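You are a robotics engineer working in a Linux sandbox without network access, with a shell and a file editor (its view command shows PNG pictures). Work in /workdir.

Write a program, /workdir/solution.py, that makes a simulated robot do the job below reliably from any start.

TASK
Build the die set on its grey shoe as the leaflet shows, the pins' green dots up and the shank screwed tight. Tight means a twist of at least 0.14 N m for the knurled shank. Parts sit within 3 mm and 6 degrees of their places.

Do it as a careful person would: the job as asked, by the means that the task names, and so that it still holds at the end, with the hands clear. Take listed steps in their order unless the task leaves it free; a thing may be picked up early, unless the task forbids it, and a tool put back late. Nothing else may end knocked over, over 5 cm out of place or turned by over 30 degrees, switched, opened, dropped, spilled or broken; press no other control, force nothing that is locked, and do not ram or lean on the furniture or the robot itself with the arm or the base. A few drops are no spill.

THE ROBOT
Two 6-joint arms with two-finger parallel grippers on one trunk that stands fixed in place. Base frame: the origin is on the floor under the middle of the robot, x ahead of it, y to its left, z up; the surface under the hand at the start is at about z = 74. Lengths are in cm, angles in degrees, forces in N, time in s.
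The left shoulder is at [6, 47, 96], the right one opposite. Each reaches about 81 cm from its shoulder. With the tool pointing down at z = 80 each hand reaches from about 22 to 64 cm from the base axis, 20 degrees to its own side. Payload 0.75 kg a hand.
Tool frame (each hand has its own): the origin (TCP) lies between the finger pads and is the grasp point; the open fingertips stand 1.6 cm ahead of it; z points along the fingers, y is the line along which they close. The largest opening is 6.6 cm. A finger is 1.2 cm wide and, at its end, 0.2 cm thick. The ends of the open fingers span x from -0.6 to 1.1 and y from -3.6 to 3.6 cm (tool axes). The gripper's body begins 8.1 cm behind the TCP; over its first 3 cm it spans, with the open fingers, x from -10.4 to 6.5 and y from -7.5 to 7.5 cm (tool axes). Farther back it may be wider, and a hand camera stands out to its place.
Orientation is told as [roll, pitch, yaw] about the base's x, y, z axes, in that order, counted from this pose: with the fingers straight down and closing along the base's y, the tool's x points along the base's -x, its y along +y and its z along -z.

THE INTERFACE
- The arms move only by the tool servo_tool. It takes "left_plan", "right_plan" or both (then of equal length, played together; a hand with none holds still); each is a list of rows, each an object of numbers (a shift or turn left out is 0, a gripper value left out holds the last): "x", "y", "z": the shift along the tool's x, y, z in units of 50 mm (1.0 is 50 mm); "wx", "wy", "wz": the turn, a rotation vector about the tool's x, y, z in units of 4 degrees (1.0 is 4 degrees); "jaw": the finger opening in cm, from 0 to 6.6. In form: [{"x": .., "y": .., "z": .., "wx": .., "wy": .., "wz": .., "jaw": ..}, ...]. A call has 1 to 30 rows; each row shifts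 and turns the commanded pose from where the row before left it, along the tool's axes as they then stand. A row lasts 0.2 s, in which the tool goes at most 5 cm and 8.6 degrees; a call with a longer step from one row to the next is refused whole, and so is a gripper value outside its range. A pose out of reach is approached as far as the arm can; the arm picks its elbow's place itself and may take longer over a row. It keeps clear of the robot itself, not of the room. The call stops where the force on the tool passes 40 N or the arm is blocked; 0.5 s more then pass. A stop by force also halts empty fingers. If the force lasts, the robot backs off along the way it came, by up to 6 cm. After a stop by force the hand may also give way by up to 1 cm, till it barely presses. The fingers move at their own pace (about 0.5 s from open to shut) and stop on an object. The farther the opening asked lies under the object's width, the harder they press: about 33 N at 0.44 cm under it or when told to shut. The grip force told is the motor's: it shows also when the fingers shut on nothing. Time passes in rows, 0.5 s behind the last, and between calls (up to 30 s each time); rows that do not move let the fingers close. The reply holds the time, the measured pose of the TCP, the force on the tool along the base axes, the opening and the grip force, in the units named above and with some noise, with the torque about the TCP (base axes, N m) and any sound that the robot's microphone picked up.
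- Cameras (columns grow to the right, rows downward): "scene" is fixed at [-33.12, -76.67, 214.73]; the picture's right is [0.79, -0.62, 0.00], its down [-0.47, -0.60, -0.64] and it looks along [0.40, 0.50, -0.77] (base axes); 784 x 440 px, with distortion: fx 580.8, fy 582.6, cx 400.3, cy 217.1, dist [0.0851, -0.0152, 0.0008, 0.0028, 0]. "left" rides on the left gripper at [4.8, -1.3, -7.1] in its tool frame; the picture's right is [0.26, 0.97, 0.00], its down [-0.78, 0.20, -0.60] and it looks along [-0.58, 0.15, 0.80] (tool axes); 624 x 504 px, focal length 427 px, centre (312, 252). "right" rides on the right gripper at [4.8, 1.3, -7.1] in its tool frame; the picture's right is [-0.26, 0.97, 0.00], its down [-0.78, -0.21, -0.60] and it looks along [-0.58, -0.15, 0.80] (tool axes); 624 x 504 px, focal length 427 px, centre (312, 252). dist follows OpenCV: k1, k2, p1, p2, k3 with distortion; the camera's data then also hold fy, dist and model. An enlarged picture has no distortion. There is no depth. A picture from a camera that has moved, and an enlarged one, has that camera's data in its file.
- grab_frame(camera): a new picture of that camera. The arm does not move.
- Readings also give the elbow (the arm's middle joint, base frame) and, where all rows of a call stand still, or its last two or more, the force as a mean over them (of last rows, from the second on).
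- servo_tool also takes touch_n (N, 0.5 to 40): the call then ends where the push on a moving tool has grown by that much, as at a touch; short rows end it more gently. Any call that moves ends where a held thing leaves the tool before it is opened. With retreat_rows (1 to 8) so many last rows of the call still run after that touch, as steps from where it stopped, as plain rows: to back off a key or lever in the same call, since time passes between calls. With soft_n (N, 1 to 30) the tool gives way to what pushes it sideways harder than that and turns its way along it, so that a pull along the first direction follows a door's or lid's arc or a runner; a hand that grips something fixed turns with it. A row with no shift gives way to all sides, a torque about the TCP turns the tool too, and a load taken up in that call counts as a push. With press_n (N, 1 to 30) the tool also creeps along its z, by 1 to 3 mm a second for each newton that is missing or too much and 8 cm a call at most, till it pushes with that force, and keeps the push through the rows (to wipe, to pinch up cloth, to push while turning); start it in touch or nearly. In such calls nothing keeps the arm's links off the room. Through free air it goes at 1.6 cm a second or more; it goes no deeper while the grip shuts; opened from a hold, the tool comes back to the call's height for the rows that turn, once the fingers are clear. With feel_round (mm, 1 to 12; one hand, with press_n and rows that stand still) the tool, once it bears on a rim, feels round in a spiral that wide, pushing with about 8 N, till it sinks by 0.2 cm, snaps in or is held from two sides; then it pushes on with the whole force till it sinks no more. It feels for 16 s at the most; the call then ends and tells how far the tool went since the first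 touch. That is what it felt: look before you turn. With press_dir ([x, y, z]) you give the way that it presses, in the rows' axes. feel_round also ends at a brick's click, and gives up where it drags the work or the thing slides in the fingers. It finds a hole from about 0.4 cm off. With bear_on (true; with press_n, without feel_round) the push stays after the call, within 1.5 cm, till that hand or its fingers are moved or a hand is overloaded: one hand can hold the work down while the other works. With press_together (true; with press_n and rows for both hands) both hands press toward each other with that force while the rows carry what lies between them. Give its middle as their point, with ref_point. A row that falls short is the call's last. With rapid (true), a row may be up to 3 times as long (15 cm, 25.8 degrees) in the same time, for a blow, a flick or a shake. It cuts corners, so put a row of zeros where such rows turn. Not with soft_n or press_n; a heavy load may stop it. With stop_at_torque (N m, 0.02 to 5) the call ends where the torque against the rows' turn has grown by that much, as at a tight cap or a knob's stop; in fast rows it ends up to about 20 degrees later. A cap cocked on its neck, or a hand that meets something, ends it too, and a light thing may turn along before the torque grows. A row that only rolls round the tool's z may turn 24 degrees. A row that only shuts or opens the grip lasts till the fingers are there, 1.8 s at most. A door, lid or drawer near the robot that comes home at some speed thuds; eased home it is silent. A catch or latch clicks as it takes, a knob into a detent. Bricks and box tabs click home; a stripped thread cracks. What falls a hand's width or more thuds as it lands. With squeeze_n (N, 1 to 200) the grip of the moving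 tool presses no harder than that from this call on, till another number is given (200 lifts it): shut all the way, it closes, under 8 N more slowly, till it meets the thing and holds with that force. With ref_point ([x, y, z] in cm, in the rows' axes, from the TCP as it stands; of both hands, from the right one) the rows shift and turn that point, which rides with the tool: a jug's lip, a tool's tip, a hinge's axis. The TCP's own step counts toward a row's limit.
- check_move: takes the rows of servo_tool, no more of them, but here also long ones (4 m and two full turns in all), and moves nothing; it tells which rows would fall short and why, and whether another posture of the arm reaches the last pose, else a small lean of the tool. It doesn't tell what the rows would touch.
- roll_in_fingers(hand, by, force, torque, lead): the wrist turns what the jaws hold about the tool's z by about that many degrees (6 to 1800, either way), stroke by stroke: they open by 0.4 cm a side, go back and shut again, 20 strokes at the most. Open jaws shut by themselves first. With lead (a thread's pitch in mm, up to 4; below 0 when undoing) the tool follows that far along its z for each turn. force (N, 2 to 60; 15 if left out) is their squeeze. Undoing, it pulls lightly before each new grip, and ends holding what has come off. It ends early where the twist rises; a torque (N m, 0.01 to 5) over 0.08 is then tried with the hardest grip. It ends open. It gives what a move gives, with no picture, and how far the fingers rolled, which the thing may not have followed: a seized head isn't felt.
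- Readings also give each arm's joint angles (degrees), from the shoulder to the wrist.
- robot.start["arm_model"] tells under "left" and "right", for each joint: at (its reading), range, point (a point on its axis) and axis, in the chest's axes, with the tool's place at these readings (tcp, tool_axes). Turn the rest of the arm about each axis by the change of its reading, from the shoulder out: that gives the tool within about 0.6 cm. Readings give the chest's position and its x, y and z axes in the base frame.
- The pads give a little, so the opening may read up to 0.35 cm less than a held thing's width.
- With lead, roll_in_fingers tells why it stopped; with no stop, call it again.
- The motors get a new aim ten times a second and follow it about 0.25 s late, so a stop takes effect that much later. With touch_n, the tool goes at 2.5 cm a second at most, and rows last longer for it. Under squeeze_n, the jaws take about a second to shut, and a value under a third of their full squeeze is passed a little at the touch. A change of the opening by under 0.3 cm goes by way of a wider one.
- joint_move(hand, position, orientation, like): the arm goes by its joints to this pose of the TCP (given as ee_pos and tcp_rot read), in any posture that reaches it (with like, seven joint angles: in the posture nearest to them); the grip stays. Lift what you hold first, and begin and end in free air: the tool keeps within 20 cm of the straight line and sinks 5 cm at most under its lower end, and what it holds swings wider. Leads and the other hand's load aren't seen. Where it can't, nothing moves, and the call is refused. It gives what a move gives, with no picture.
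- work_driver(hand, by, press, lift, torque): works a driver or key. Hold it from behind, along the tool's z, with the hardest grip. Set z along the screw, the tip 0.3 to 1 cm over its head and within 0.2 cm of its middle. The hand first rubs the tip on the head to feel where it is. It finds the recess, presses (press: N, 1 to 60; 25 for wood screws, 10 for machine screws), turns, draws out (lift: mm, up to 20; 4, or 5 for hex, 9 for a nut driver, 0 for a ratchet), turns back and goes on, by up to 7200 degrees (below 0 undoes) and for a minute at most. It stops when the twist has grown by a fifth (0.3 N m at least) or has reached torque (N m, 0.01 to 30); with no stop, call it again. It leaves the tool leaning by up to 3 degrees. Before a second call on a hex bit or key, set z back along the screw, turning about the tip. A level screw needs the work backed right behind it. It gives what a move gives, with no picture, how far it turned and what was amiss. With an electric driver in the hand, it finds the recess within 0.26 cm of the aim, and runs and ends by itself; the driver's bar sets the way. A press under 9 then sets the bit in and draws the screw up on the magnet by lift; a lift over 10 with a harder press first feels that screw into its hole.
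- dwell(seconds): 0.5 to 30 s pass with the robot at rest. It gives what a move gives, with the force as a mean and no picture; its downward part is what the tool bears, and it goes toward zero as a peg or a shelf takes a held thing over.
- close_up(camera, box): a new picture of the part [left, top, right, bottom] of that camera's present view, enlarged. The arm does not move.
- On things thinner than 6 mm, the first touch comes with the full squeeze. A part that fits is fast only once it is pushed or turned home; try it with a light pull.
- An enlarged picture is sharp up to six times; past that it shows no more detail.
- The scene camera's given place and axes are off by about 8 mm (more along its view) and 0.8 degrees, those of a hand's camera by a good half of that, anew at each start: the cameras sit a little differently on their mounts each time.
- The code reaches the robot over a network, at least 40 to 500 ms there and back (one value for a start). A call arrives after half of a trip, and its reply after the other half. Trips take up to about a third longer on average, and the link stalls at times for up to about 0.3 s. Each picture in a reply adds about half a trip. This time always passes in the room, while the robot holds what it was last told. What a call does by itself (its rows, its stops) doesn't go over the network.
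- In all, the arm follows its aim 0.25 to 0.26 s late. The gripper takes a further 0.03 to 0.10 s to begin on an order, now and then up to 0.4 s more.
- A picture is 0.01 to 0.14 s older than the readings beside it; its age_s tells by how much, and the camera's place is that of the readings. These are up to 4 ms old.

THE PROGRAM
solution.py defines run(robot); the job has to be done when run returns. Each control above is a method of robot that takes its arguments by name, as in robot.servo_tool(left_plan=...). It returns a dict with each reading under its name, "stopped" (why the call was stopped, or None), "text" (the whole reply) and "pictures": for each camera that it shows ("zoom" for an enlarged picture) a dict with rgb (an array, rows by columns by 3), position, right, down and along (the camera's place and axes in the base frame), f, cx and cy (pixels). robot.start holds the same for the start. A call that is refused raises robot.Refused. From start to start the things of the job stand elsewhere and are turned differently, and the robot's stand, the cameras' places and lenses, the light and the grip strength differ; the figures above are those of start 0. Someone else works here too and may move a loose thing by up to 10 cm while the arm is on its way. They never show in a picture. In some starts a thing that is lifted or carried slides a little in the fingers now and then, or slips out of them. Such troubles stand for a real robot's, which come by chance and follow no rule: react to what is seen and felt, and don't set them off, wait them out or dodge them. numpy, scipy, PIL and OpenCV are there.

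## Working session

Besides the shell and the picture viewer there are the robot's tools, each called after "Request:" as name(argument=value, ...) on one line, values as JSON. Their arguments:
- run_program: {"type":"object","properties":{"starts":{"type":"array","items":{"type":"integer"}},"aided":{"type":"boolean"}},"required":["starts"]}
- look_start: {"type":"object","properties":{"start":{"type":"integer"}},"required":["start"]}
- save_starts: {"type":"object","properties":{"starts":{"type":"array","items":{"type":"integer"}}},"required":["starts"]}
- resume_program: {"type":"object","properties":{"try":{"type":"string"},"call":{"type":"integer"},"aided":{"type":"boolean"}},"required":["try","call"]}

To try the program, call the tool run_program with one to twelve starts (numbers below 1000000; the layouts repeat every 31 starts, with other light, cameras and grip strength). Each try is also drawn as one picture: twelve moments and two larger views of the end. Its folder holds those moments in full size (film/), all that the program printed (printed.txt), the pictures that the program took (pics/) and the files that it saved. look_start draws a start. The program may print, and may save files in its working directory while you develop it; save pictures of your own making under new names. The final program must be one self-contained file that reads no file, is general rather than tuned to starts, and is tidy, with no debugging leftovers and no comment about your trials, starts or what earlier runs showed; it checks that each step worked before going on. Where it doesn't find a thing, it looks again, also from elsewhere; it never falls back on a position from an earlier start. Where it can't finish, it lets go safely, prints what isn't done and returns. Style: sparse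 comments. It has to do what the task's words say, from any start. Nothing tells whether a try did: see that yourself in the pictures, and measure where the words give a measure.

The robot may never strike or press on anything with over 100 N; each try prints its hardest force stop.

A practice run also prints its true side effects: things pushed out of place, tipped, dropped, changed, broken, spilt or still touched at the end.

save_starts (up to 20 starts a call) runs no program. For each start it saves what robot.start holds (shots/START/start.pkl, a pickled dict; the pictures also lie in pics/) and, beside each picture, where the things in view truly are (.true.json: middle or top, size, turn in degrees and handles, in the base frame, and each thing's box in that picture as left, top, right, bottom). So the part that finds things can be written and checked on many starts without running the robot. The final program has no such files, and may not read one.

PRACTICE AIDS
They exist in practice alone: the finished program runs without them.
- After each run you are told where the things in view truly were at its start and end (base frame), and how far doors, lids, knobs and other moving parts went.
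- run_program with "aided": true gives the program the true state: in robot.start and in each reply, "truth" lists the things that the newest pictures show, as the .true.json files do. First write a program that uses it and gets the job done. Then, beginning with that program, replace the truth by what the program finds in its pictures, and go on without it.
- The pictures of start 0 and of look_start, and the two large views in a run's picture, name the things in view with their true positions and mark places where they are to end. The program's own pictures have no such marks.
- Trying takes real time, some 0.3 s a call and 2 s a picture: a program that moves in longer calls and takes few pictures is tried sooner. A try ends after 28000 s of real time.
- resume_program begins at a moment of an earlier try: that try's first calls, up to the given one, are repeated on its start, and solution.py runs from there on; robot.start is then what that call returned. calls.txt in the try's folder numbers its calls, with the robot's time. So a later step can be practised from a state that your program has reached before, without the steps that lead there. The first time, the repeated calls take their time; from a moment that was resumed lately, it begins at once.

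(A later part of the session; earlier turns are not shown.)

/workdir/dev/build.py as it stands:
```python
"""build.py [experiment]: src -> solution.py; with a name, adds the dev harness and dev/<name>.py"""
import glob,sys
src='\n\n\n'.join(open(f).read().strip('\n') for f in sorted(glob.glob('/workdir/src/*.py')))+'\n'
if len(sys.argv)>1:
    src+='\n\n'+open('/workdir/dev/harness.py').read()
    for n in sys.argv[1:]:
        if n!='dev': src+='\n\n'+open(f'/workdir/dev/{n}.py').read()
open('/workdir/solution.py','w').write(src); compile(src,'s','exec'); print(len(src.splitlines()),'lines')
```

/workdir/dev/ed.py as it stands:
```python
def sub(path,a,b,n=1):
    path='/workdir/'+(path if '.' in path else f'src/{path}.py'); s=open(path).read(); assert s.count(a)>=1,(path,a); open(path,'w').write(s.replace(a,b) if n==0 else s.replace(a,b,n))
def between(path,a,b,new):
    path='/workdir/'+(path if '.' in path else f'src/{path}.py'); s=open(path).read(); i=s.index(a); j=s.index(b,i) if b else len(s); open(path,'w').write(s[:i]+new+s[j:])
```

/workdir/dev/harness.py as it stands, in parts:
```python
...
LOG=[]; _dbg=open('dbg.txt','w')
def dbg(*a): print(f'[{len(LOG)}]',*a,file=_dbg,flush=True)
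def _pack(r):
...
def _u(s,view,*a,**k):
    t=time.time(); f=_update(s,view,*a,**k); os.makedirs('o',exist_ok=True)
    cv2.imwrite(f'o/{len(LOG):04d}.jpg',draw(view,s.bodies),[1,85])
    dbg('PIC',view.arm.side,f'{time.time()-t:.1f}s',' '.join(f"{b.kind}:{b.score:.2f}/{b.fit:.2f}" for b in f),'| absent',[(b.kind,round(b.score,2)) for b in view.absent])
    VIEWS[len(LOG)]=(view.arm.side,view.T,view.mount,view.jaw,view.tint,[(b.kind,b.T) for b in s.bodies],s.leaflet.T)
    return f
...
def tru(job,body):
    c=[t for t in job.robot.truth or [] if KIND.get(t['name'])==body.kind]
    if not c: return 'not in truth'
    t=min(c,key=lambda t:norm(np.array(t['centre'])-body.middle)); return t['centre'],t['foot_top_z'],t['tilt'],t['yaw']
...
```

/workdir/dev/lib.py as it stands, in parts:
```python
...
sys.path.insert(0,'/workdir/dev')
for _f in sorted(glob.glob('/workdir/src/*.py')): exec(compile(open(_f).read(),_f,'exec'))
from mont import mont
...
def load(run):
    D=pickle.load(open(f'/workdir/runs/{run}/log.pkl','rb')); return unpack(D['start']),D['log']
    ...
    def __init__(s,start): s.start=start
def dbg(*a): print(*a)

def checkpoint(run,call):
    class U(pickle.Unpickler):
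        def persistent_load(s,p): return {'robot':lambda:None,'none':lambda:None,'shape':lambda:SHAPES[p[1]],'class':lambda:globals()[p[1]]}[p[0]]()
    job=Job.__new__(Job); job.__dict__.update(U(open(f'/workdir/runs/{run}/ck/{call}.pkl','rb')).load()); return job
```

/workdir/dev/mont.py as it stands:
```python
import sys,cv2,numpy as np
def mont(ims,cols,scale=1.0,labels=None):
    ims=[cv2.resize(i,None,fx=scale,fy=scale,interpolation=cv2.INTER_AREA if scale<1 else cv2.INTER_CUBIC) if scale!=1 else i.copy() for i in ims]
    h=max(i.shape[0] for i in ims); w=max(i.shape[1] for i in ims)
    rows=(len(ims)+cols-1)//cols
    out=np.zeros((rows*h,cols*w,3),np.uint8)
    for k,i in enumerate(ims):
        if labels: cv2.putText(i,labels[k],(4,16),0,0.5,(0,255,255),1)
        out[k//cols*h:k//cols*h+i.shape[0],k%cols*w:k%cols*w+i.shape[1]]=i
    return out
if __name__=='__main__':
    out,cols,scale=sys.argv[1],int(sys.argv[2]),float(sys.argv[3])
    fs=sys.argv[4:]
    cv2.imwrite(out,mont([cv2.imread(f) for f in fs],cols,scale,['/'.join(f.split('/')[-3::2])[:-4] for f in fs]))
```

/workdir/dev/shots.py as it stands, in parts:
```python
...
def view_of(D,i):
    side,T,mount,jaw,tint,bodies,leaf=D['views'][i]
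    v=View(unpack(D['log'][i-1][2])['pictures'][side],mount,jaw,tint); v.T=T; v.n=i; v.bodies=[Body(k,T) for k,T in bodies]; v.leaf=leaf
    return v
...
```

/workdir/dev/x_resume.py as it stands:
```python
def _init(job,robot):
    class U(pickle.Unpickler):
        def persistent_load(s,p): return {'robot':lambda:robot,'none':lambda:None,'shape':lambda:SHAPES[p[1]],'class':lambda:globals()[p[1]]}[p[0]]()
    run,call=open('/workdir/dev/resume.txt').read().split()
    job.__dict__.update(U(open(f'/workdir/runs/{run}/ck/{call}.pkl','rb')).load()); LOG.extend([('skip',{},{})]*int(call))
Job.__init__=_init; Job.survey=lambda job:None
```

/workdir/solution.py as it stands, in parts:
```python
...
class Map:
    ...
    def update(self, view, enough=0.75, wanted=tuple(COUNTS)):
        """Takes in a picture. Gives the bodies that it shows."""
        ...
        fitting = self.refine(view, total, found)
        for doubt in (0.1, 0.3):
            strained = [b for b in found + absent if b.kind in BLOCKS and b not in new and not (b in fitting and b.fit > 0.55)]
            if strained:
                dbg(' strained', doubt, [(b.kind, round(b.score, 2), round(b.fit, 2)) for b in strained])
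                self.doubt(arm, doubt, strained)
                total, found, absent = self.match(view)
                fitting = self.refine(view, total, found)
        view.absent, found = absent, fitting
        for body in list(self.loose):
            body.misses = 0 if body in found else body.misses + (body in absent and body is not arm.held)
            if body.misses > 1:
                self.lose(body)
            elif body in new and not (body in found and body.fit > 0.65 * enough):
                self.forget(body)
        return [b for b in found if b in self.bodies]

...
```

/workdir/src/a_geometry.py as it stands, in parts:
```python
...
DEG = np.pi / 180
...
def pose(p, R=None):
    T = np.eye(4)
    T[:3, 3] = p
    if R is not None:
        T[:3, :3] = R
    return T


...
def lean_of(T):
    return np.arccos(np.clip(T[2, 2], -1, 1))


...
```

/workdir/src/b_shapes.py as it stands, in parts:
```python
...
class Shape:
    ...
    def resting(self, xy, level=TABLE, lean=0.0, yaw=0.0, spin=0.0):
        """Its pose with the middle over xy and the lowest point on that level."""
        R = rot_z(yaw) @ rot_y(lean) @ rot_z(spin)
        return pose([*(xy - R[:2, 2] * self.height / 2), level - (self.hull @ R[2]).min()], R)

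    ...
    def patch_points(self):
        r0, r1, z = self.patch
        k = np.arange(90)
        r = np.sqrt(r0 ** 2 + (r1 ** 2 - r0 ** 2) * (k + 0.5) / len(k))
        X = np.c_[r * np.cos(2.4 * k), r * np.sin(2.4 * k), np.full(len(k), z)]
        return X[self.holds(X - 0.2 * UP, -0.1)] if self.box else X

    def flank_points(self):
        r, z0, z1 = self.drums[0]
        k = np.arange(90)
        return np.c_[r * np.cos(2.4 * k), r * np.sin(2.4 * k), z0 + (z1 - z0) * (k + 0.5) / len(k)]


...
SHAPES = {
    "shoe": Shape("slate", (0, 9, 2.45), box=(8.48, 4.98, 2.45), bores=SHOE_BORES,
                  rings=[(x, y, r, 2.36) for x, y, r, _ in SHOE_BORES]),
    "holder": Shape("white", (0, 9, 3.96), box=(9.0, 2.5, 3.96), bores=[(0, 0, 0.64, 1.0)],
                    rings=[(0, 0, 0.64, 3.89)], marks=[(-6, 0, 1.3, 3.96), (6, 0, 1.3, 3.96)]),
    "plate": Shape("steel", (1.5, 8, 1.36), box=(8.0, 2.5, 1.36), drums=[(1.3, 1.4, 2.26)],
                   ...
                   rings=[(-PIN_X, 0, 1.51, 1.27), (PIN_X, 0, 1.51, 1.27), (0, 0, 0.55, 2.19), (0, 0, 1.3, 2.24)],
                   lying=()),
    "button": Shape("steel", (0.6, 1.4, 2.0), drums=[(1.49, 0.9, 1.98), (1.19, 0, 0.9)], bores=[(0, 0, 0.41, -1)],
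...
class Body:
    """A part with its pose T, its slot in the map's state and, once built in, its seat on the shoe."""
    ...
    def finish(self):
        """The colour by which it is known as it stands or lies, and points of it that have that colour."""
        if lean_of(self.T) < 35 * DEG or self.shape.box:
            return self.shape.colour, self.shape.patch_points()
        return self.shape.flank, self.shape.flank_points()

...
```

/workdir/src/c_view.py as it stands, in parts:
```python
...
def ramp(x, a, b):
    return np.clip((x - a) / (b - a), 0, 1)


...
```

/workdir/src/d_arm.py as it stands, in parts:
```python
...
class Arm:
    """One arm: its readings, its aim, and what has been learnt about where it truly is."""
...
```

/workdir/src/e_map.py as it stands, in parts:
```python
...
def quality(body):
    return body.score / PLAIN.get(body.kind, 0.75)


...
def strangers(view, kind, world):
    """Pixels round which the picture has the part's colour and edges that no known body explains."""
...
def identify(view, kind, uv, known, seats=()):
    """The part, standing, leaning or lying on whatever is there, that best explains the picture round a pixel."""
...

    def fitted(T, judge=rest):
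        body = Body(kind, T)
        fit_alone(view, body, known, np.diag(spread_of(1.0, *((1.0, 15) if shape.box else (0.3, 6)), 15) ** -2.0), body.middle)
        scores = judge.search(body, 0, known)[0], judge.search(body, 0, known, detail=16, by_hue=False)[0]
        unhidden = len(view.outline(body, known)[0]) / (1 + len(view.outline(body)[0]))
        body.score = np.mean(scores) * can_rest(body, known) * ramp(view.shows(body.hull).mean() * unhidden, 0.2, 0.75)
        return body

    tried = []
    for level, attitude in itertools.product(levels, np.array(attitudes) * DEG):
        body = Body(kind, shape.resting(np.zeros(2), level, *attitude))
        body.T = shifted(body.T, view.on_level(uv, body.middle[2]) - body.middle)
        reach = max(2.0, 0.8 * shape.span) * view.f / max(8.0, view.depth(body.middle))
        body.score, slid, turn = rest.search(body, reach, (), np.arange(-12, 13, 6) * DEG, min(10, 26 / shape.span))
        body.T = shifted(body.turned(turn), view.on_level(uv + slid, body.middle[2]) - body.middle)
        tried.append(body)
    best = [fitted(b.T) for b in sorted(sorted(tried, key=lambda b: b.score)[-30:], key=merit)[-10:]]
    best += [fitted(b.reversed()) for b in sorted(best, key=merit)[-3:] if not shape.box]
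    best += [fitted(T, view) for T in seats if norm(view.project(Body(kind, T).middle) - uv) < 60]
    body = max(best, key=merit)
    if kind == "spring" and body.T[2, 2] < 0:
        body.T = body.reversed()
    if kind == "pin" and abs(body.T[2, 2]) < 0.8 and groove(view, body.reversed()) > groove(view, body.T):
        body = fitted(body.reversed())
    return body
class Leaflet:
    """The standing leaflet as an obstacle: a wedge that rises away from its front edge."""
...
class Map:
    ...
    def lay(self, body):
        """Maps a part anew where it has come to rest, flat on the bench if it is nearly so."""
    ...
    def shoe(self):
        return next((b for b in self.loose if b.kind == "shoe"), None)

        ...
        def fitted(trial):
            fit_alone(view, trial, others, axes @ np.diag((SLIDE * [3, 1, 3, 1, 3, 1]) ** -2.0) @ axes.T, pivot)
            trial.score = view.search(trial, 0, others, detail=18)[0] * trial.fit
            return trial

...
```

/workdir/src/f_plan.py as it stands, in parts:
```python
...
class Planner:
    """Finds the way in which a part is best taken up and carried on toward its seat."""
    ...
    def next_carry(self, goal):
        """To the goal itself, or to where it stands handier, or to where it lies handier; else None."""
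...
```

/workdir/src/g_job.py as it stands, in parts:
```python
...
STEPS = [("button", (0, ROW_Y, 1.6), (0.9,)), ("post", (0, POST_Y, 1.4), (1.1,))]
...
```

View /workdir/v/a.png

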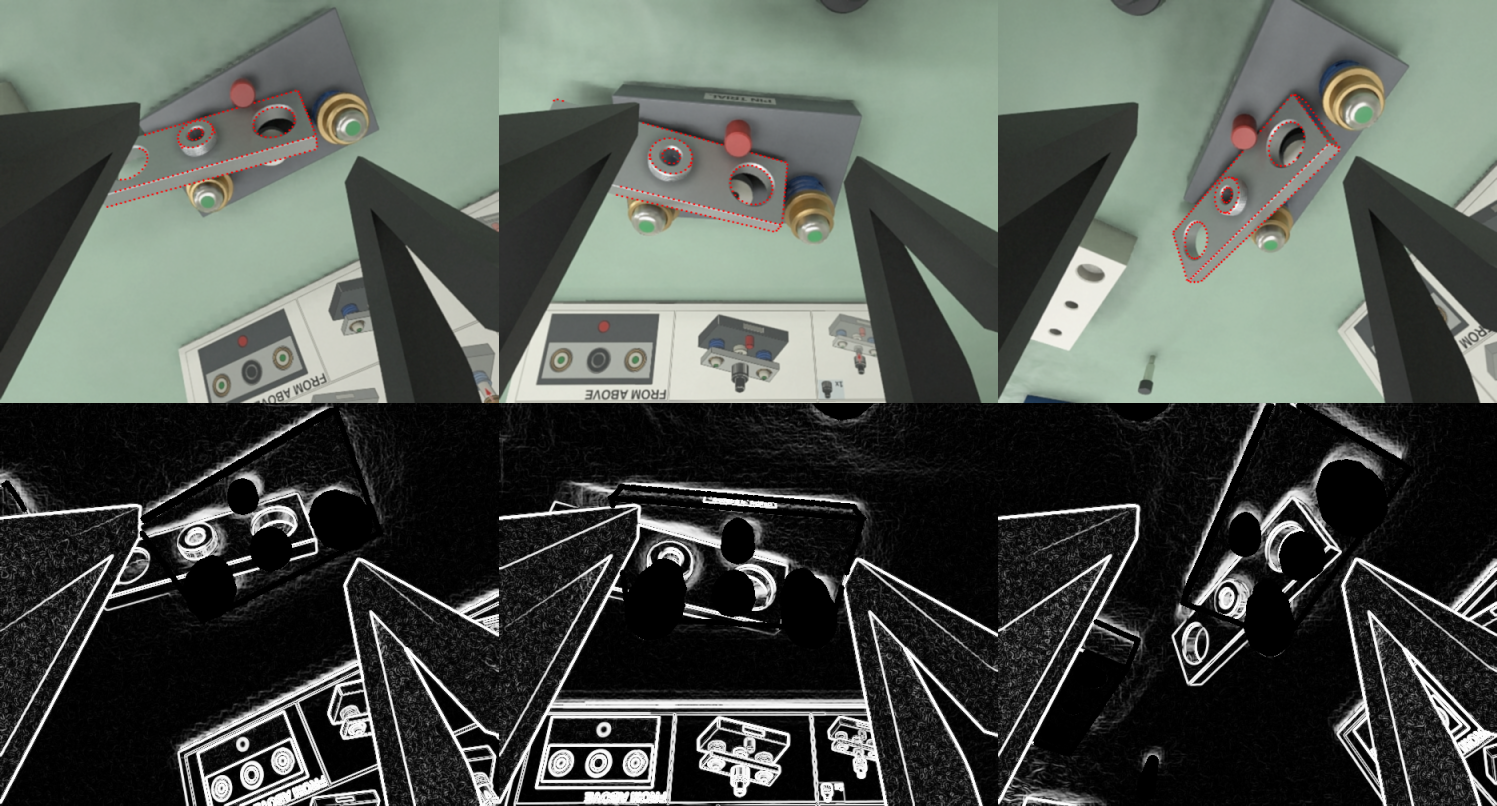

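```bash
cd /workdir/dev; python3 - <<'E'
from ed import *
sub('b_shapes','''                   lying=()),''','''                   flank="sheen", lying=()),''')
sub('b_shapes','''        if lean_of(self.T) < 35 * DEG or self.shape.box:
            return self.shape.colour, self.shape.patch_points()
        return self.shape.flank, self.shape.flank_points()''','''        if lean_of(self.T) < 35 * DEG:
            return self.shape.colour, self.shape.patch_points()
        return self.shape.flank, self.shape.patch_points() if self.shape.box else self.shape.flank_points()''')
sub('e_map','''    def fitted(T, judge=rest):''','''    def fitted(T, judge=view if shape.box else rest):''')
sub('e_map','''0.2, 0.75)
        return body''','''0.2, 0.75)
        body.score *= ramp(body.fit, 0.3, 0.75) if shape.box else 1
        return body''')
sub('e_map','''key=merit)[-10:]]''','''key=merit)[0 if shape.box else -10:]]''')
E
python3 - <<'E'
from shots import *
D=pickle.load(open('/workdir/runs/027_start143/log.pkl','rb')); t=np.array([43.3,7.6,79.2]); ims=[]
class W: pass
for i in (451,453,455,515,517):
    v=view_of(D,i); w=W(); w.bodies=v.bodies; w.front=22; w.leaflet=Leaflet(); w.leaflet.T=v.leaf
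    for u in strangers(v,'plate',w)[:2]:
        b=identify(v,'plate',u,v.bodies); print(i,round(quality(b),2),b.middle,round(lean_of(b.T)/DEG),round(b.fit,2))
j=checkpoint('027_start143',448); w=j.world
b=Body('plate',SHAPES['plate'].resting(t[:2],76.45,62*DEG,168*DEG,90*DEG)); w.lay(b); goal=w.shoe.T@pose(STEPS[8][1])
for a in w.arms: a.wary=0
for s in (0,1):
    c=Planner(w,b,s).next_carry(goal); print(c and (c.arm.side,c.cost,c.goal[:3,3],c.hold))
E
```

```text
451 1.04 [43.298  7.637 79.238] 62 0.88
451 0.2 [43.785  7.113 78.001] 68 0.62
453 0.0 [46.261  1.876 83.217] 91 0.5
453 0.0 [51.593 23.771 80.117] 93 0.0
455 1.04 [43.275  7.615 79.258] 63 0.91
455 0.42 [39.991 14.321 79.019] 96 0.59
515 0.78 [38.085 10.931 75.838] 119 0.7
515 0.0 [49.649 23.327 84.061] 93 0.02
517 1.01 [43.278  7.615 79.272] 63 0.91
517 0.2 [41.837 12.512 78.089] 13 0.47
('left', np.float64(66.28704952880145), array([39., 32., 74.]), Hold(grip=array([[-0.   , -0.914,  0.407, -0.541],
       [-1.   ,  0.   ,  0.   , -0.   ],
       [-0.   , -0.407, -0.914,  3.073],
       [ 0.   ,  0.   ,  0.   ,  1.   ]]), width=2.6, makeshift=True))
('left', np.float64(66.28704952880145), array([39., 32., 74.]), Hold(grip=array([[-0.   , -0.914,  0.407, -0.541],
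       [-1.   ,  0.   ,  0.   , -0.   ],
       [-0.   , -0.407, -0.914,  3.073],
       [ 0.   ,  0.   ,  0.   ,  1.   ]]), width=2.6, makeshift=True))
```

```bash
cd /workdir; cat >> dev/x_resume.py <<'E'
Arm.stops=0
E
echo "027_start143 448" > dev/resume.txt; python3 dev/build.py x_resume; sed -n '446,450p' runs/027_start143/calls.txt | cut -c1-100
```

```text
1959 lines
446 661.5 s servo_tool
447 661.6 s grab_frame
448 668.7 s servo_tool
449 674.0 s servo_tool
450 678.2 s servo_tool
```

Request:
resume_program(try="027_start143", call=448, aided=true)

```text
start 143: the program ran to its end; ended at 1132 s after 260 calls; force stops 10, the hardest at 40 N; side effects: none; picture: runs/028_start143/film.png
truly, at the start (base frame, cm): passed pin middle [45.3, 40.6, 77.6], turned 119.0 degrees; die spring middle [58.4, 10.1, 75.1], turned 57.0 degrees; guide bush middle [30.4, 4.3, 75.0], turned -82.0 degrees; passed pin middle [35.1, 39.4, 77.6], turned 112.0 degrees; die spring middle [36.3, 2.8, 75.1], turned -50.0 degrees; guide bush middle [49.1, 25.2, 75.0], turned -83.0 degrees; die button middle [34.9, -9.5, 78.1], turned -99.0 degrees; stop post middle [33.0, -21.4, 78.6], turned -99.0 degrees; top plate middle [51.3, -10.5, 75.1], turned -149.0 degrees; round punch middle [45.6, -28.4, 76.4], turned 10.0 degrees; knurled shank middle [32.3, 15.8, 76.4], turned 30.0 degrees; die shoe middle [45.1, 10.5, 75.2], turned -90.0 degrees; punch holder middle [33.9, -15.4, 76.0], turned -99.0 degrees; leaflet middle [73.3, 10.8, 87.3], turned -86.0 degrees
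truly, at the end (base frame, cm): passed pin middle [46.7, 4.9, 78.1], turned 90.0 degrees; guide bush middle [46.7, 4.9, 79.7], turned -68.0 degrees; passed pin middle [46.9, 16.1, 78.1], turned 82.0 degrees; guide bush middle [46.9, 16.1, 79.7], turned -91.0 degrees; stop post middle [42.0, 10.5, 77.1], turned -88.0 degrees; top plate middle [46.8, 10.5, 80.4], turned 88.0 degrees; knurled shank middle [46.8, 10.5, 83.2], turned 38.0 degrees; spool carton middle [35.6, -50.5, 75.6], turned -87.0 degrees; card box left inner wall middle [41.6, -62.6, 74.1], turned to 0.0 degrees (shut 90.0, open 0.0); card box left front ear middle [31.9, -70.0, 74.1], turned to 0.0 degrees (shut 90.0, open 0.0); card box left wall top middle [41.6, -66.0, 74.1], turned to 0.0 degrees (shut 90.0, open 0.0); card box left outer wall middle [41.6, -69.5, 74.1], turned to 0.0 degrees (shut 90.0, open 0.0)
truly, parts that move: card box left inner wall turns from 90 (shut) to 0 (open) degrees: 0 at the start, 0 to 0 on the way, 0 at the end; card box left front ear turns from 90 (shut) to 0 (open) degrees: 0 at the start, 0 to 0 on the way, 0 at the end; card box left wall top turns from 90 (shut) to 0 (open) degrees: 0 at the start, 0 to 0 on the way, 0 at the end; card box left outer wall turns from 90 (shut) to 0 (open) degrees: 0 at the start, 0 to 0 on the way, 0 at the end
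The die set is built and its shank is tight.
```

```bash
cd /workdir; grep -E "=====|examine|TROUBLE|SLID|twist|screwed|STOPPED|home" runs/028_start143/dbg.txt | cut -c1-170; grep -E "twist|screwed" runs/027_start142/dbg.txt
```

```text
[453]  examine plate [38.51 10.12 76.26] 104.90031539296899 0.14402278546229594 ([43.5, 6.1, 79.2], [76.5, 82.0], 61, -102.0)
[455]  examine plate [43.32  7.56 79.12] 61.99638214618496 1.0281891028086345 ([43.5, 6.1, 79.2], [76.5, 82.0], 61, -102.0)
[457]  examine plate [43.29  7.59 79.21] 62.222048183896064 1.0657963355382283 ([43.5, 6.1, 79.2], [76.5, 82.0], 61, -102.0)
[457] ===== plate left -24 m 0.0 [43.29  7.59] 62 -> [39. 32. 74.] 0 66
[476]  home 0 -0.0710609202888719 0.5350136588192949 11.6 ([39.0, 30.7, 75.1], [74.0, 76.3], 0, -180.0)
[480] ===== plate left 0  0.0 [38.84 32.22] 0 -> [46.65 11.95 79.24] 0 9
[508]  home 0 -0.031087133231281427 0.20317485338871605 7.6 ([46.8, 10.6, 80.4], [79.3, 81.6], 0, 90.0)
[512] ===== punch right 0  0.0 [ 45.42 -26.96] 0 -> [35.  0. 74.] 0 1
[534]  home 0 0.00737013567578515 0.306208667238842 10.6 ([35.2, -1.3, 76.4], [74.0, 78.9], 0, 40.0)
[538] ===== punch left 0  0.0 [35.    0.13] 0 -> [46.61 11.92 77.84] 0 0
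[575]  home 0 0.1929758296148094 3.4895454684336675 6.1 ([46.9, 10.4, 80.3], [77.9, 82.8], 0, 61.0)
[579] ===== shank left 0  0.0 [32.21 17.24] 0 -> [46.68 11.93 81.29] 0 0
[605]  home 0 0.1530159602471315 0.7791919488471575 9.1 ([46.9, 10.4, 83.8], [81.3, 86.2], 0, 39.0)
[662] STOPPED stopped in row 16 (left hand): the torque grew by the amount asked; the commanded pose is now the measured one
[703]  twist [0.   0.04 0.14 0.18 0.2  0.21 0.26 0.35] 0.03380614044501093 3.51
[707]  screwed ([46.8, 10.5, 83.2], [80.7, 85.6], 0, 38.0)
[703]  twist [0.   0.13 0.25 0.24 0.27] 0.020992261457669616 3.56
[707]  screwed ([41.8, 15.5, 83.2], [80.7, 85.6], 0, -120.0)
```

```bash
cd /workdir; cat > dev/build.py <<'E'
"""build.py [experiment]: src -> solution.py; with a name, adds the dev harness and dev/<name>.py; without, drops dbg lines"""
import glob,sys,re
src='\n\n\n'.join(open(f).read().strip('\n') for f in sorted(glob.glob('/workdir/src/*.py')))+'\n'
if len(sys.argv)>1:
    src+='\n\n'+open('/workdir/dev/harness.py').read()
    for n in sys.argv[1:]:
        if n!='dev': src+='\n\n'+open(f'/workdir/dev/{n}.py').read()
else:
    src=re.sub(r'(?m)^ *dbg\(.*\n','',src); assert 'dbg' not in src and 'tru(' not in src
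open('/workdir/solution.py','w').write(src); compile(src,'s','exec'); print(len(src.splitlines()),'lines')
E
cd dev; python3 - <<'E'
from ed import *
sub('e_map','''        view.absent, found = absent, fitting
        for body in list(self.loose):
            body.misses = 0 if body in found else''','''        dbg(absent=absent)
        for body in list(self.loose):
            body.misses = 0 if body in fitting else''')
sub('e_map','not (body in found and body.fit > 0.65 * enough)','not (body in fitting and body.fit > 0.65 * enough)')
sub('e_map','return [b for b in found if b in self.bodies]','return [b for b in fitting if b in self.bodies]')
sub('dev/harness.py',"def dbg(*a): print(f'[{len(LOG)}]',*a,file=_dbg,flush=True)","NOTE={}\ndef dbg(*a,**k):\n    NOTE.update(k)\n    if a: print(f'[{len(LOG)}]',*a,file=_dbg,flush=True)")
sub('dev/harness.py',"for b in view.absent","for b in NOTE['absent']")
sub('dev/lib.py',"def dbg(*a): print(*a)","NOTE={}\ndef dbg(*a,**k):\n    NOTE.update(k)\n    if a: print(*a)")
E
grep -l "\.absent" *.py; cd ..; (python3 dev/plan_all.py 0 > /tmp/a.txt & python3 dev/plan_all.py 1 > /tmp/b.txt; wait); sort -n /tmp/a.txt /tmp/b.txt; python3 dev/build.py dev
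```

```text
replay8.py
 0 po:R0>L0 pl:R0>L0 pu:R8>L0 sh:R0>L0 6
 1 po:R0>L0 pi:L16 sp:L48>L4 pl:R8>L0 pu:R0>L0 7
 2 po:L24 pi:L16 pi:L-4 sp:L16 pl:R12>L0 sh:R0>L0 5
 3 bu:L16 po:R0>L0 pi:R24>L12 pi:L28>L0 sp:L12 bu:L12 pl:R4>L4 pu:R0>L4 sh:R0>L4 11
 4 bu:R0>L0 po:R0>L0 pi:L20 sp:L16 pl:R8>L0 pu:R0>L0 7
 5 po:L28 pi:L12 pl:R24>L0 sh:R0>L0 5
 6 po:L24 pl:R16>L0 2
 7 po:L16 pl:R24 pu:R20 3
 8 po:L24 pl:R16>L0 pu:R0>L0 sh:R4>L0 5
 9 bu:R0>L0 po:R0>L0 ? pl:R4>L0 pu:L12 sh:L16 5
10 po:L16 pl:R20m>L0 pu:R0>L0 sh:L12 4
11 po:L20 pl:R24>L0 3
12 po:L24 sp:L16 pl:R16>L0 sh:L16 3
13 bu:R0>L0 po:R20 pi:R16 sp:L16 pl:R16>L0 4
14 bu:L16 po:R0>L0 pi:L24 sp:L12 bu:L12 pl:R0>L4 pu:R12>L4 sh:R16>L4 13
15 po:L20 pi:L16 bu:L-4 pl:R32>L0 5
16 po:L16 bu:L-12 pu:L12 sh:R4>L0 3
17 po:R16 ? pl:R0>L0 pu:R20 sh:R0>L0 5
18 po:R0>L0 pl:R8>L0 sh:R0>L0 4
19 bu:L16 po:R0>L0 sp:L16 pl:R0>L0 pu:R0>L0 6
20 po:L24 pl:R4>L0 sh:L12 3
21 pl:R16>L12 pu:R0>L0 sh:R0>L0 7
22 bu:L16 po:R0>L0 pi:L20 pi:L12 pl:R0>L0 15
23 po:R0>L0 pi:L32>L4 pl:R0>L0 sh:R0>L0 6
24 po:R0>L0 sp:R0>L0 pl:L-8m>L0 sh:R20>L0 5
25 po:L16 pi:L12 pl:R0>L12 pu:R32>L0 sh:L-4 4
26 bu:R0>L0 po:R0>L0 sp:R20>L4 pl:R0>L0 pu:L28 sh:L16m>L0 7
27 bu:L16 po:R0>L0 pl:R4>L0 sh:R0>L0 5
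28 bu:L12 po:R0>L0 pi:L16 pl:R12>L0 pu:L12 3
29 po:L12 ? pl:L28 sh:R0>L0 4
30 bu:L16 po:R0>L0 pi:L-4 sp:L-4 bu:L-12 pu:R0>L0 3
1953 lines
```

Request:
run_program(starts=[155,157,160,161,168,175,176], aided=true)

```text
start 155: the program ran to its end; ended at 925 s after 623 calls; force stops 0; side effects: none; picture: runs/029_start155/film.png
truly, at the start (base frame, cm): passed pin middle [48.0, 40.0, 77.6], turned -26.0 degrees; die spring middle [39.1, 39.3, 75.1], turned -96.0 degrees; guide bush middle [28.8, 22.7, 75.0], turned 90.0 degrees; passed pin middle [52.4, 32.4, 77.6], turned 169.0 degrees; die spring middle [31.1, 14.5, 75.1], turned -161.0 degrees; guide bush middle [50.2, 26.2, 75.0], turned 126.0 degrees; die button middle [30.0, -8.9, 78.1], turned -88.0 degrees; stop post middle [30.4, -20.9, 78.6], turned -88.0 degrees; top plate middle [47.1, -17.5, 75.1], turned -136.0 degrees; round punch middle [51.2, -6.5, 76.4], turned -133.0 degrees; knurled shank middle [34.0, -30.7, 76.4], turned 62.0 degrees; punch holder middle [30.2, -14.9, 76.0], turned -88.0 degrees; die shoe middle [45.1, 10.5, 75.2], turned -90.0 degrees
truly, at the end (base frame, cm): passed pin middle [46.9, 16.1, 78.1], turned -60.0 degrees; die spring middle [46.8, 16.1, 77.6], turned -123.0 degrees; guide bush middle [46.9, 16.1, 79.7], turned 99.0 degrees; passed pin middle [46.8, 4.9, 78.1], turned 139.0 degrees; die spring middle [46.8, 4.9, 77.6], turned -160.0 degrees; guide bush middle [46.7, 4.9, 79.7], turned 92.0 degrees; stop post middle [42.0, 10.5, 77.1], turned -61.0 degrees; top plate middle [46.8, 10.5, 80.4], turned -91.0 degrees; knurled shank middle [46.8, 10.5, 83.2], turned 99.0 degrees; spool carton middle [35.6, -50.5, 75.6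], turned -87.0 degrees; card box left inner wall middle [41.6, -62.6, 74.1], turned to 0.0 degrees (shut 90.0, open 0.0); card box left front ear middle [31.9, -70.0, 74.1], turned to 0.0 degrees (shut 90.0, open 0.0); card box left wall top middle [41.6, -66.0, 74.1], turned to 0.0 degrees (shut 90.0, open 0.0); card box left outer wall middle [41.6, -69.5, 74.1], turned to 0.0 degrees (shut 90.0, open 0.0); punch holder middle [30.1, -14.9, 76.0], turned -88.0 degrees
truly, parts that move: card box left inner wall turns from 90 (shut) to 0 (open) degrees: 0 at the start, 0 to 0 on the way, 0 at the end; card box left front ear turns from 90 (shut) to 0 (open) degrees: 0 at the start, 0 to 0 on the way, 0 at the end; card box left wall top turns from 90 (shut) to 0 (open) degrees: 0 at the start, 0 to 0 on the way, 0 at the end; card box left outer wall turns from 90 (shut) to 0 (open) degrees: 0 at the start, 0 to 0 on the way, 0 at the end
The die set is built and its shank is tight.

start 157: the program ran to its end; ended at 756 s after 538 calls; force stops 0; side effects: none; picture: runs/029_start157/film.png
truly, at the start (base frame, cm): passed pin middle [57.1, 9.6, 77.6], turned -83.0 degrees; die spring middle [42.2, -4.9, 75.1], turned -145.0 degrees; guide bush middle [52.2, 17.1, 75.0], turned 154.0 degrees; passed pin middle [22.3, 21.9, 77.6], turned -111.0 degrees; die spring middle [26.7, 30.7, 75.1], turned 177.0 degrees; guide bush middle [56.0, 26.0, 75.0], turned -26.0 degrees; die button middle [24.7, -3.8, 78.1], turned -71.0 degrees; stop post middle [28.6, -15.1, 78.6], turned -71.0 degrees; top plate middle [45.1, -19.6, 75.1], turned 93.0 degrees; round punch middle [23.4, 4.9, 76.4], turned -138.0 degrees; knurled shank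 middle [52.5, -17.3, 76.4], turned -152.0 degrees; punch holder middle [26.7, -9.4, 76.0], turned -71.0 degrees; die shoe middle [40.1, 10.5, 75.2], turned -90.0 degrees; leaflet middle [72.8, 3.5, 87.3], turned -92.0 degrees; spool carton middle [30.6, -50.5, 75.6], turned -87.0 degrees
truly, at the end (base frame, cm): passed pin middle [41.7, 4.9, 78.1], turned -90.0 degrees; guide bush middle [41.7, 5.0, 79.7], turned 134.0 degrees; passed pin middle [41.8, 16.1, 78.1], turned -121.0 degrees; guide bush middle [41.9, 16.1, 79.7], turned -46.0 degrees; stop post middle [37.0, 10.5, 77.1], turned -50.0 degrees; top plate middle [41.8, 10.6, 80.4], turned 89.0 degrees; knurled shank middle [41.8, 10.6, 83.2], turned -136.0 degrees; spool carton middle [30.6, -50.5, 75.6], turned -87.0 degrees; card box left inner wall middle [36.6, -62.6, 74.1], turned to 0.0 degrees (shut 90.0, open 0.0); card box left wall top middle [36.6, -66.0, 74.1], turned to 0.0 degrees (shut 90.0, open 0.0); card box left front ear middle [26.9, -70.0, 74.1], turned to 0.0 degrees (shut 90.0, open 0.0); card box left outer wall middle [36.6, -69.5, 74.1], turned to 0.0 degrees (shut 90.0, open 0.0)
truly, parts that move: card box left inner wall turns from 90 (shut) to 0 (open) degrees: 0 at the start, 0 to 0 on the way, 0 at the end; card box left wall top turns from 90 (shut) to 0 (open) degrees: 0 at the start, 0 to 0 on the way, 0 at the end; card box left front ear turns from 90 (shut) to 0 (open) degrees: 0 at the start, 0 to 0 on the way, 0 at the end; card box left outer wall turns from 90 (shut) to 0 (open) degrees: 0 at the start, 0 to 0 on the way, 0 at the end
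The die set is built and its shank is tight.

start 160: the program ran to its end; ended at 742 s after 588 calls; force stops 0; side effects: none; picture: runs/029_start160/film.png
truly, at the start (base frame, cm): passed pin middle [28.6, 20.9, 77.6], turned 129.0 degrees; die spring middle [40.3, -1.2, 75.1], turned 96.0 degrees; guide bush middle [25.5, 29.0, 75.0], turned 127.0 degrees; passed pin middle [57.8, 13.8, 77.6], turned 116.0 degrees; die spring middle [50.7, 30.3, 75.1], turned -137.0 degrees; guide bush middle [26.1, 45.7, 75.0], turned -49.0 degrees; die button middle [30.1, -4.2, 78.1], turned -91.0 degrees; stop post middle [29.8, -16.2, 78.6], turned -91.0 degrees; top plate middle [53.3, -5.7, 75.1], turned 50.0 degrees; round punch middle [27.6, 3.1, 76.4], turned -52.0 degrees; knurled shank middle [40.7, -20.5, 76.4], turned 124.0 degrees; punch holder middle [30.0, -10.2, 76.0], turned -91.0 degrees; die shoe middle [40.1, 15.5, 75.2], turned -90.0 degrees; leaflet middle [72.0, 5.4, 87.3], turned -90.0 degrees
truly, at the end (base frame, cm): passed pin middle [41.9, 21.1, 78.1], turned 138.0 degrees; guide bush middle [41.7, 9.9, 79.7], turned 113.0 degrees; passed pin middle [41.8, 9.9, 78.1], turned 94.0 degrees; guide bush middle [41.9, 21.1, 79.7], turned -91.0 degrees; stop post middle [37.0, 15.5, 77.1], turned -84.0 degrees; top plate middle [41.8, 15.5, 80.4], turned 88.0 degrees; knurled shank middle [41.8, 15.5, 83.2], turned 167.0 degrees; spool carton middle [30.6, -45.5, 75.6], turned -87.0 degrees; card box left inner wall middle [36.6, -57.6, 74.1], turned to 0.0 degrees (shut 90.0, open 0.0); card box left wall top middle [36.6, -61.0, 74.1], turned to 0.0 degrees (shut 90.0, open 0.0); card box left front ear middle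 [26.9, -65.0, 74.1], turned to 0.0 degrees (shut 90.0, open 0.0); card box left outer wall middle [36.6, -64.5, 74.1], turned to 0.0 degrees (shut 90.0, open 0.0); card box left back ear middle [46.3, -65.0, 74.1], turned to 0.0 degrees (shut 90.0, open 0.0)
truly, parts that move: card box left inner wall turns from 90 (shut) to 0 (open) degrees: 0 at the start, 0 to 0 on the way, 0 at the end; card box left wall top turns from 90 (shut) to 0 (open) degrees: 0 at the start, 0 to 0 on the way, 0 at the end; card box left outer wall turns from 90 (shut) to 0 (open) degrees: 0 at the start, 0 to 0 on the way, 0 at the end; card box left front ear turns from 90 (shut) to 0 (open) degrees: 0 at the start, 0 to 0 on the way, 0 at the end; card box left back ear turns from 90 (shut) to 0 (open) degrees: 0 at the start, 0 to 0 on the way, 0 at the end
The die set is built and its shank is tight.

start 161: the program ran to its end; ended at 866 s after 594 calls; force stops 0; side effects: none; picture: runs/029_start161/film.png
truly, at the start (base frame, cm): passed pin middle [37.1, 33.9, 77.6], turned 122.0 degrees; die spring middle [57.5, 19.7, 75.1], turned 64.0 degrees; guide bush middle [54.5, 41.2, 75.0], turned 68.0 degrees; passed pin middle [28.3, 14.9, 77.6], turned 14.0 degrees; die spring middle [52.0, 28.0, 75.1], turned 13.0 degrees; guide bush middle [51.9, 9.7, 75.0], turned -125.0 degrees; die button middle [25.2, -4.5, 78.1], turned -86.0 degrees; stop post middle [26.0, -16.5, 78.6], turned -86.0 degrees; top plate middle [45.9, -12.9, 75.1], turned 178.0 degrees; round punch middle [33.1, -1.2, 76.4], turned 97.0 degrees; knurled shank middle [43.9, 28.5, 76.4], turned -108.0 degrees; punch holder middle [25.6, -10.5, 76.0], turned -86.0 degrees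; die shoe middle [40.1, 10.5, 75.2], turned -90.0 degrees
truly, at the end (base frame, cm): passed pin middle [41.9, 16.1, 78.1], turned 104.0 degrees; die spring middle [41.8, 4.9, 77.6], turned 42.0 degrees; guide bush middle [41.9, 16.1, 79.7], turned 45.0 degrees; passed pin middle [41.7, 4.9, 78.1], turned 22.0 degrees; guide bush middle [41.7, 4.9, 79.7], turned -137.0 degrees; stop post middle [37.0, 10.5, 77.1], turned -85.0 degrees; top plate middle [41.8, 10.5, 80.4], turned -92.0 degrees; knurled shank middle [41.8, 10.5, 83.2], turned -137.0 degrees; spool carton middle [30.6, -50.5, 75.6], turned -87.0 degrees; card box left inner wall middle [36.6, -62.6, 74.1], turned to 0.0 degrees (shut 90.0, open 0.0); card box left wall top middle [36.6, -66.0, 74.1], turned to 0.0 degrees (shut 90.0, open 0.0); card box left front ear middle [26.9, -70.0, 74.1], turned to 0.0 degrees (shut 90.0, open 0.0); card box left outer wall middle [36.6, -69.5, 74.1], turned to 0.0 degrees (shut 90.0, open 0.0)
truly, parts that move: card box left inner wall turns from 90 (shut) to 0 (open) degrees: 0 at the start, 0 to 0 on the way, 0 at the end; card box left wall top turns from 90 (shut) to 0 (open) degrees: 0 at the start, 0 to 0 on the way, 0 at the end; card box left front ear turns from 90 (shut) to 0 (open) degrees: 0 at the start, 0 to 0 on the way, 0 at the end; card box left outer wall turns from 90 (shut) to 0 (open) degrees: 0 at the start, 0 to 0 on the way, 0 at the end
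The die set is built and its shank is tight.

start 168: the program ran to its end; ended at 1003 s after 568 calls; force stops 0; side effects: none; picture: runs/029_start168/film.png
truly, at the start (base frame, cm): passed pin middle [49.2, -4.3, 77.6], turned -154.0 degrees; die spring middle [51.7, 1.4, 75.1], turned -9.0 degrees; guide bush middle [54.2, 18.7, 75.0], turned -91.0 degrees; passed pin middle [27.2, 24.6, 77.6], turned 15.0 degrees; die spring middle [36.8, 46.9, 75.1], turned 101.0 degrees; guide bush middle [30.1, 11.8, 75.0], turned -10.0 degrees; die button middle [31.2, -13.4, 78.1], turned -85.0 degrees; stop post middle [32.2, -25.4, 78.6], turned -85.0 degrees; top plate middle [60.8, -16.8, 75.1], turned 179.0 degrees; round punch middle [49.1, 14.8, 76.4], turned -99.0 degrees; die shoe middle [40.1, 10.5, 75.2], turned -90.0 degrees; punch holder middle [31.7, -19.4, 76.0], turned -85.0 degrees; leaflet middle [72.1, 19.1, 87.3], turned -84.0 degrees
truly, at the end (base frame, cm): passed pin middle [41.7, 4.9, 78.1], turned -142.0 degrees; die spring middle [41.8, 4.9, 77.6], turned 0.0 degrees; guide bush middle [41.7, 4.9, 79.7], turned -123.0 degrees; passed pin middle [41.9, 16.1, 78.1], turned 24.0 degrees; guide bush middle [41.9, 16.1, 79.7], turned -2.0 degrees; stop post middle [37.0, 10.5, 77.1], turned -60.0 degrees; top plate middle [41.8, 10.5, 80.4], turned -91.0 degrees; knurled shank middle [41.8, 10.5, 83.2], turned -83.0 degrees; spool carton middle [30.6, -50.5, 75.6], turned -87.0 degrees; card box left inner wall middle [36.6, -62.6, 74.1], turned to 0.0 degrees (shut 90.0, open 0.0); card box left wall top middle [36.6, -66.0, 74.1], turned to 0.0 degrees (shut 90.0, open 0.0); punch holder middle [31.7, -19.4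, 76.0], turned -85.0 degrees; card box left front ear middle [26.9, -70.0, 74.1], turned to 0.0 degrees (shut 90.0, open 0.0); card box left outer wall middle [36.6, -69.5, 74.1], turned to 0.0 degrees (shut 90.0, open 0.0)
truly, parts that move: card box left inner wall turns from 90 (shut) to 0 (open) degrees: 0 at the start, 0 to 0 on the way, 0 at the end; card box left wall top turns from 90 (shut) to 0 (open) degrees: 0 at the start, 0 to 0 on the way, 0 at the end; card box left front ear turns from 90 (shut) to 0 (open) degrees: 0 at the start, 0 to 0 on the way, 0 at the end; card box left outer wall turns from 90 (shut) to 0 (open) degrees: 0 at the start, 0 to 0 on the way, 0 at the end
The die set is built and its shank is tight.

start 175: the program ran to its end; ended at 739 s after 517 calls; force stops 0; side effects: none; picture: runs/029_start175/film.png
truly, at the start (base frame, cm): passed pin middle [50.9, 35.0, 77.6], turned 127.0 degrees; die spring middle [57.5, 22.2, 75.1], turned 111.0 degrees; guide bush middle [49.7, 17.6, 75.0], turned -11.0 degrees; passed pin middle [55.8, 16.3, 77.6], turned 111.0 degrees; die spring middle [35.6, 31.8, 75.1], turned -136.0 degrees; guide bush middle [40.9, 44.8, 75.0], turned -115.0 degrees; die button middle [31.4, -6.0, 78.1], turned -118.0 degrees; stop post middle [25.7, -16.5, 78.6], turned -118.0 degrees; top plate middle [45.5, -18.0, 75.1], turned 13.0 degrees; round punch middle [35.8, 1.0, 76.4], turned -62.0 degrees; knurled shank middle [53.2, 7.4, 76.4], turned -165.0 degrees; punch holder middle [28.5, -11.2, 76.0], turned -118.0 degrees; die shoe middle [40.1, 15.5, 75.2], turned -90.0 degrees
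truly, at the end (base frame, cm): passed pin middle [41.8, 21.1, 78.1], turned 107.0 degrees; guide bush middle [41.7, 9.9, 79.7], turned -46.0 degrees; passed pin middle [41.7, 9.9, 78.1], turned 91.0 degrees; guide bush middle [41.9, 21.1, 79.7], turned -159.0 degrees; stop post middle [37.0, 15.5, 77.1], turned -88.0 degrees; top plate middle [41.8, 15.6, 80.4], turned 89.0 degrees; knurled shank middle [41.8, 15.6, 83.2], turned -166.0 degrees; spool carton middle [30.6, -45.5, 75.6], turned -87.0 degrees; card box left inner wall middle [36.6, -57.6, 74.1], turned to 0.0 degrees (shut 90.0, open 0.0); card box left wall top middle [36.6, -61.0, 74.1], turned to 0.0 degrees (shut 90.0, open 0.0); card box left front ear middle [26.9, -65.0, 74.1], turned to 0.0 degrees (shut 90.0, open 0.0); card box left outer wall middle [36.6, -64.5, 74.1], turned to 0.0 degrees (shut 90.0, open 0.0); card box left back ear middle [46.3, -65.0, 74.1], turned to 0.0 degrees (shut 90.0, open 0.0)
truly, parts that move: card box left inner wall turns from 90 (shut) to 0 (open) degrees: 0 at the start, 0 to 0 on the way, 0 at the end; card box left wall top turns from 90 (shut) to 0 (open) degrees: 0 at the start, 0 to 0 on the way, 0 at the end; card box left outer wall turns from 90 (shut) to 0 (open) degrees: 0 at the start, 0 to 0 on the way, 0 at the end; card box left back ear turns from 90 (shut) to 0 (open) degrees: 0 at the start, 0 to 0 on the way, 0 at the end; card box left front ear turns from 90 (shut) to 0 (open) degrees: 0 at the start, 0 to 0 on the way, 0 at the end
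The die set is built and its shank is tight.

start 176: the program ran to its end; ended at 872 s after 565 calls; force stops 0; side effects: none; picture: runs/029_start176/film.png
truly, at the start (base frame, cm): passed pin middle [47.1, 34.6, 77.6], turned -79.0 degrees; die spring middle [33.3, 23.4, 75.1], turned -68.0 degrees; guide bush middle [36.2, -2.1, 75.0], turned -32.0 degrees; passed pin middle [39.5, 44.2, 77.6], turned -61.0 degrees; die spring middle [55.8, 15.4, 75.1], turned -47.0 degrees; guide bush middle [40.5, 35.3, 75.0], turned 14.0 degrees; die button middle [28.3, 3.6, 78.1], turned -112.0 degrees; stop post middle [23.9, -7.6, 78.6], turned -112.0 degrees; top plate middle [45.1, -16.0, 75.1], turned 8.0 degrees; round punch middle [30.0, -26.4, 76.4], turned -124.0 degrees; knurled shank middle [26.9, -17.4, 76.4], turned 42.0 degrees; punch holder middle [26.1, -2.0, 76.0], turned -112.0 degrees; die shoe middle [40.1, 10.5, 75.2], turned -90.0 degrees
truly, at the end (base frame, cm): passed pin middle [41.7, 4.9, 78.1], turned -111.0 degrees; guide bush middle [41.7, 4.9, 79.7], turned -24.0 degrees; passed pin middle [41.9, 16.1, 78.1], turned -103.0 degrees; guide bush middle [41.9, 16.1, 79.7], turned -1.0 degrees; stop post middle [37.0, 10.5, 77.1], turned -89.0 degrees; top plate middle [41.8, 10.5, 80.4], turned 89.0 degrees; knurled shank middle [41.8, 10.5, 83.2], turned 71.0 degrees; spool carton middle [30.6, -50.5, 75.6], turned -87.0 degrees; card box left inner wall middle [36.6, -62.6, 74.1], turned to 0.0 degrees (shut 90.0, open 0.0); card box left wall top middle [36.6, -66.0, 74.1], turned to 0.0 degrees (shut 90.0, open 0.0); card box left front ear middle [26.9, -70.0, 74.1], turned to 0.0 degrees (shut 90.0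, open 0.0); card box left outer wall middle [36.6, -69.5, 74.1], turned to 0.0 degrees (shut 90.0, open 0.0)
truly, parts that move: card box left inner wall turns from 90 (shut) to 0 (open) degrees: 0 at the start, 0 to 0 on the way, 0 at the end; card box left wall top turns from 90 (shut) to 0 (open) degrees: 0 at the start, 0 to 0 on the way, 0 at the end; card box left front ear turns from 90 (shut) to 0 (open) degrees: 0 at the start, 0 to 0 on the way, 0 at the end; card box left outer wall turns from 90 (shut) to 0 (open) degrees: 0 at the start, 0 to 0 on the way, 0 at the end
The die set is built and its shank is tight.
```

```bash
cd /workdir; dev/s 029 "twist" 14
```

```text
## 029_start155 [622]  screwed ([46.8, 10.5, 83.2], [80.7, 85.6], 0, 99.0)
[209] home 1 0.11 0.50 3.2 ([46.9, 16.1, 78.1], [74.5, 81.8], 1, -60.0)
[382] SLID plate [0.01 0.01 -0.59 0.1 -0.12 0.14] 0.78
[420] STOPPED stopped in row 10 (right hand): the held thing left the tool; the commanded pose is now the measured one
[420] TROUBLE the punch has slipped out of the hand
[618] twist [0. 0.14 0.23 0.29 0.3] 0.00 3.5
## 029_start157 [537]  screwed ([41.8, 10.6, 83.2], [80.7, 85.6], 0, -136.0)
[133] home 1 0.07 1.36 6.8 ([41.8, 4.9, 78.1], [74.5, 81.7], 1, -92.0)
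[383] SLID punch [-0. 0.01 -0.02 3.27 3.9 -0.05] 0.9
[533] twist [0. 0.16 0.18 0.22 0.26 0.27] 0.03 3.53
## 029_start160 [587]  screwed ([41.8, 15.5, 83.2], [80.7, 85.6], 0, 167.0)
[73] strained 0.1 [('holder', 0.74, 0.28)]
[134] home 1 0.10 0.42 7.2 ([41.8, 9.9, 78.1], [74.5, 81.7], 1, 95.0)
[298] TROUBLE the hand does not get to the bush
[319] TROUBLE the hand does not get to the bush
[583] twist [0. 0.11 0.22 0.27 0.27] 0.00 3.55
## 029_start161 [593]  screwed ([41.8, 10.5, 83.2], [80.7, 85.6], 0, -137.0)
[22] strained 0.1 [('holder', 0.85, 0.41)]
[53] SLID button [0.03 -0.04 -0. -7.28 -6.17 -0.] 0.57
[59] home 1 0.08 1.25 11.9 ([41.8, 10.5, 76.6], [75.6, 77.6], 1, -67.0)
[114] home 1 0.11 0.85 7.0 ([37.0, 10.5, 77.1], [75.4, 78.7], 1, -85.0)
[155] home 1 0.00 0.46 8.5 ([41.8, 4.9, 78.1], [74.5, 81.7], 1, 23.0)
[419] SLID punch [-0.01 0.03 0.01 3.92 3.29 0.06] 0.86
[539] strained 0.1 [('shoe', 0.87, 0.54)]
[566] twist [0. 0.1 0.3] 0.00 3.5
[589] twist [0. 0.18 0.3] -0.02 3.47
## 029_start168 [567]  screwed ([41.8, 10.5, 83.2], [80.7, 85.6], 0, -83.0)
[475] SLID shank [-0.1 0.09 0.05 3.33 3.8 -0.01] 1.06
[563] twist [0. 0.19 0.27 0.26 0.26] -0.01 3.43
## 029_start175 [516]  screwed ([41.8, 15.6, 83.2], [80.7, 85.6], 0, -166.0)
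[22] strained 0.1 [('holder', 0.74, 0.25)]
[165] home 1 0.04 0.59 10.6 ([41.8, 21.1, 78.1], [74.5, 81.7], 0, 107.0)
[240] home 1 0.02 0.26 10.9 ([41.8, 21.2, 77.6], [76.5, 78.7], 0, -146.0)
[512] twist [0. 0.13 0.16 0.17 0.22 0.27 0.29] 0.03 3.51
## 029_start176 [564]  screwed ([41.8, 10.5, 83.2], [80.7, 85.6], 0, 71.0)
[22] strained 0.1 [('holder', 0.74, 0.34)]
[22] strained 0.3 [('holder', 0.77, 0.48)]
[70] strained 0.1 [('holder', 0.62, 0.46)]
[294] home 1 0.12 0.06 10.1 ([41.9, 16.1, 79.7], [78.7, 80.7], 0, -7.0)
[560] twist [0. 0.1 0.15 0.21 0.22 0.22] 0.02 3.54
```

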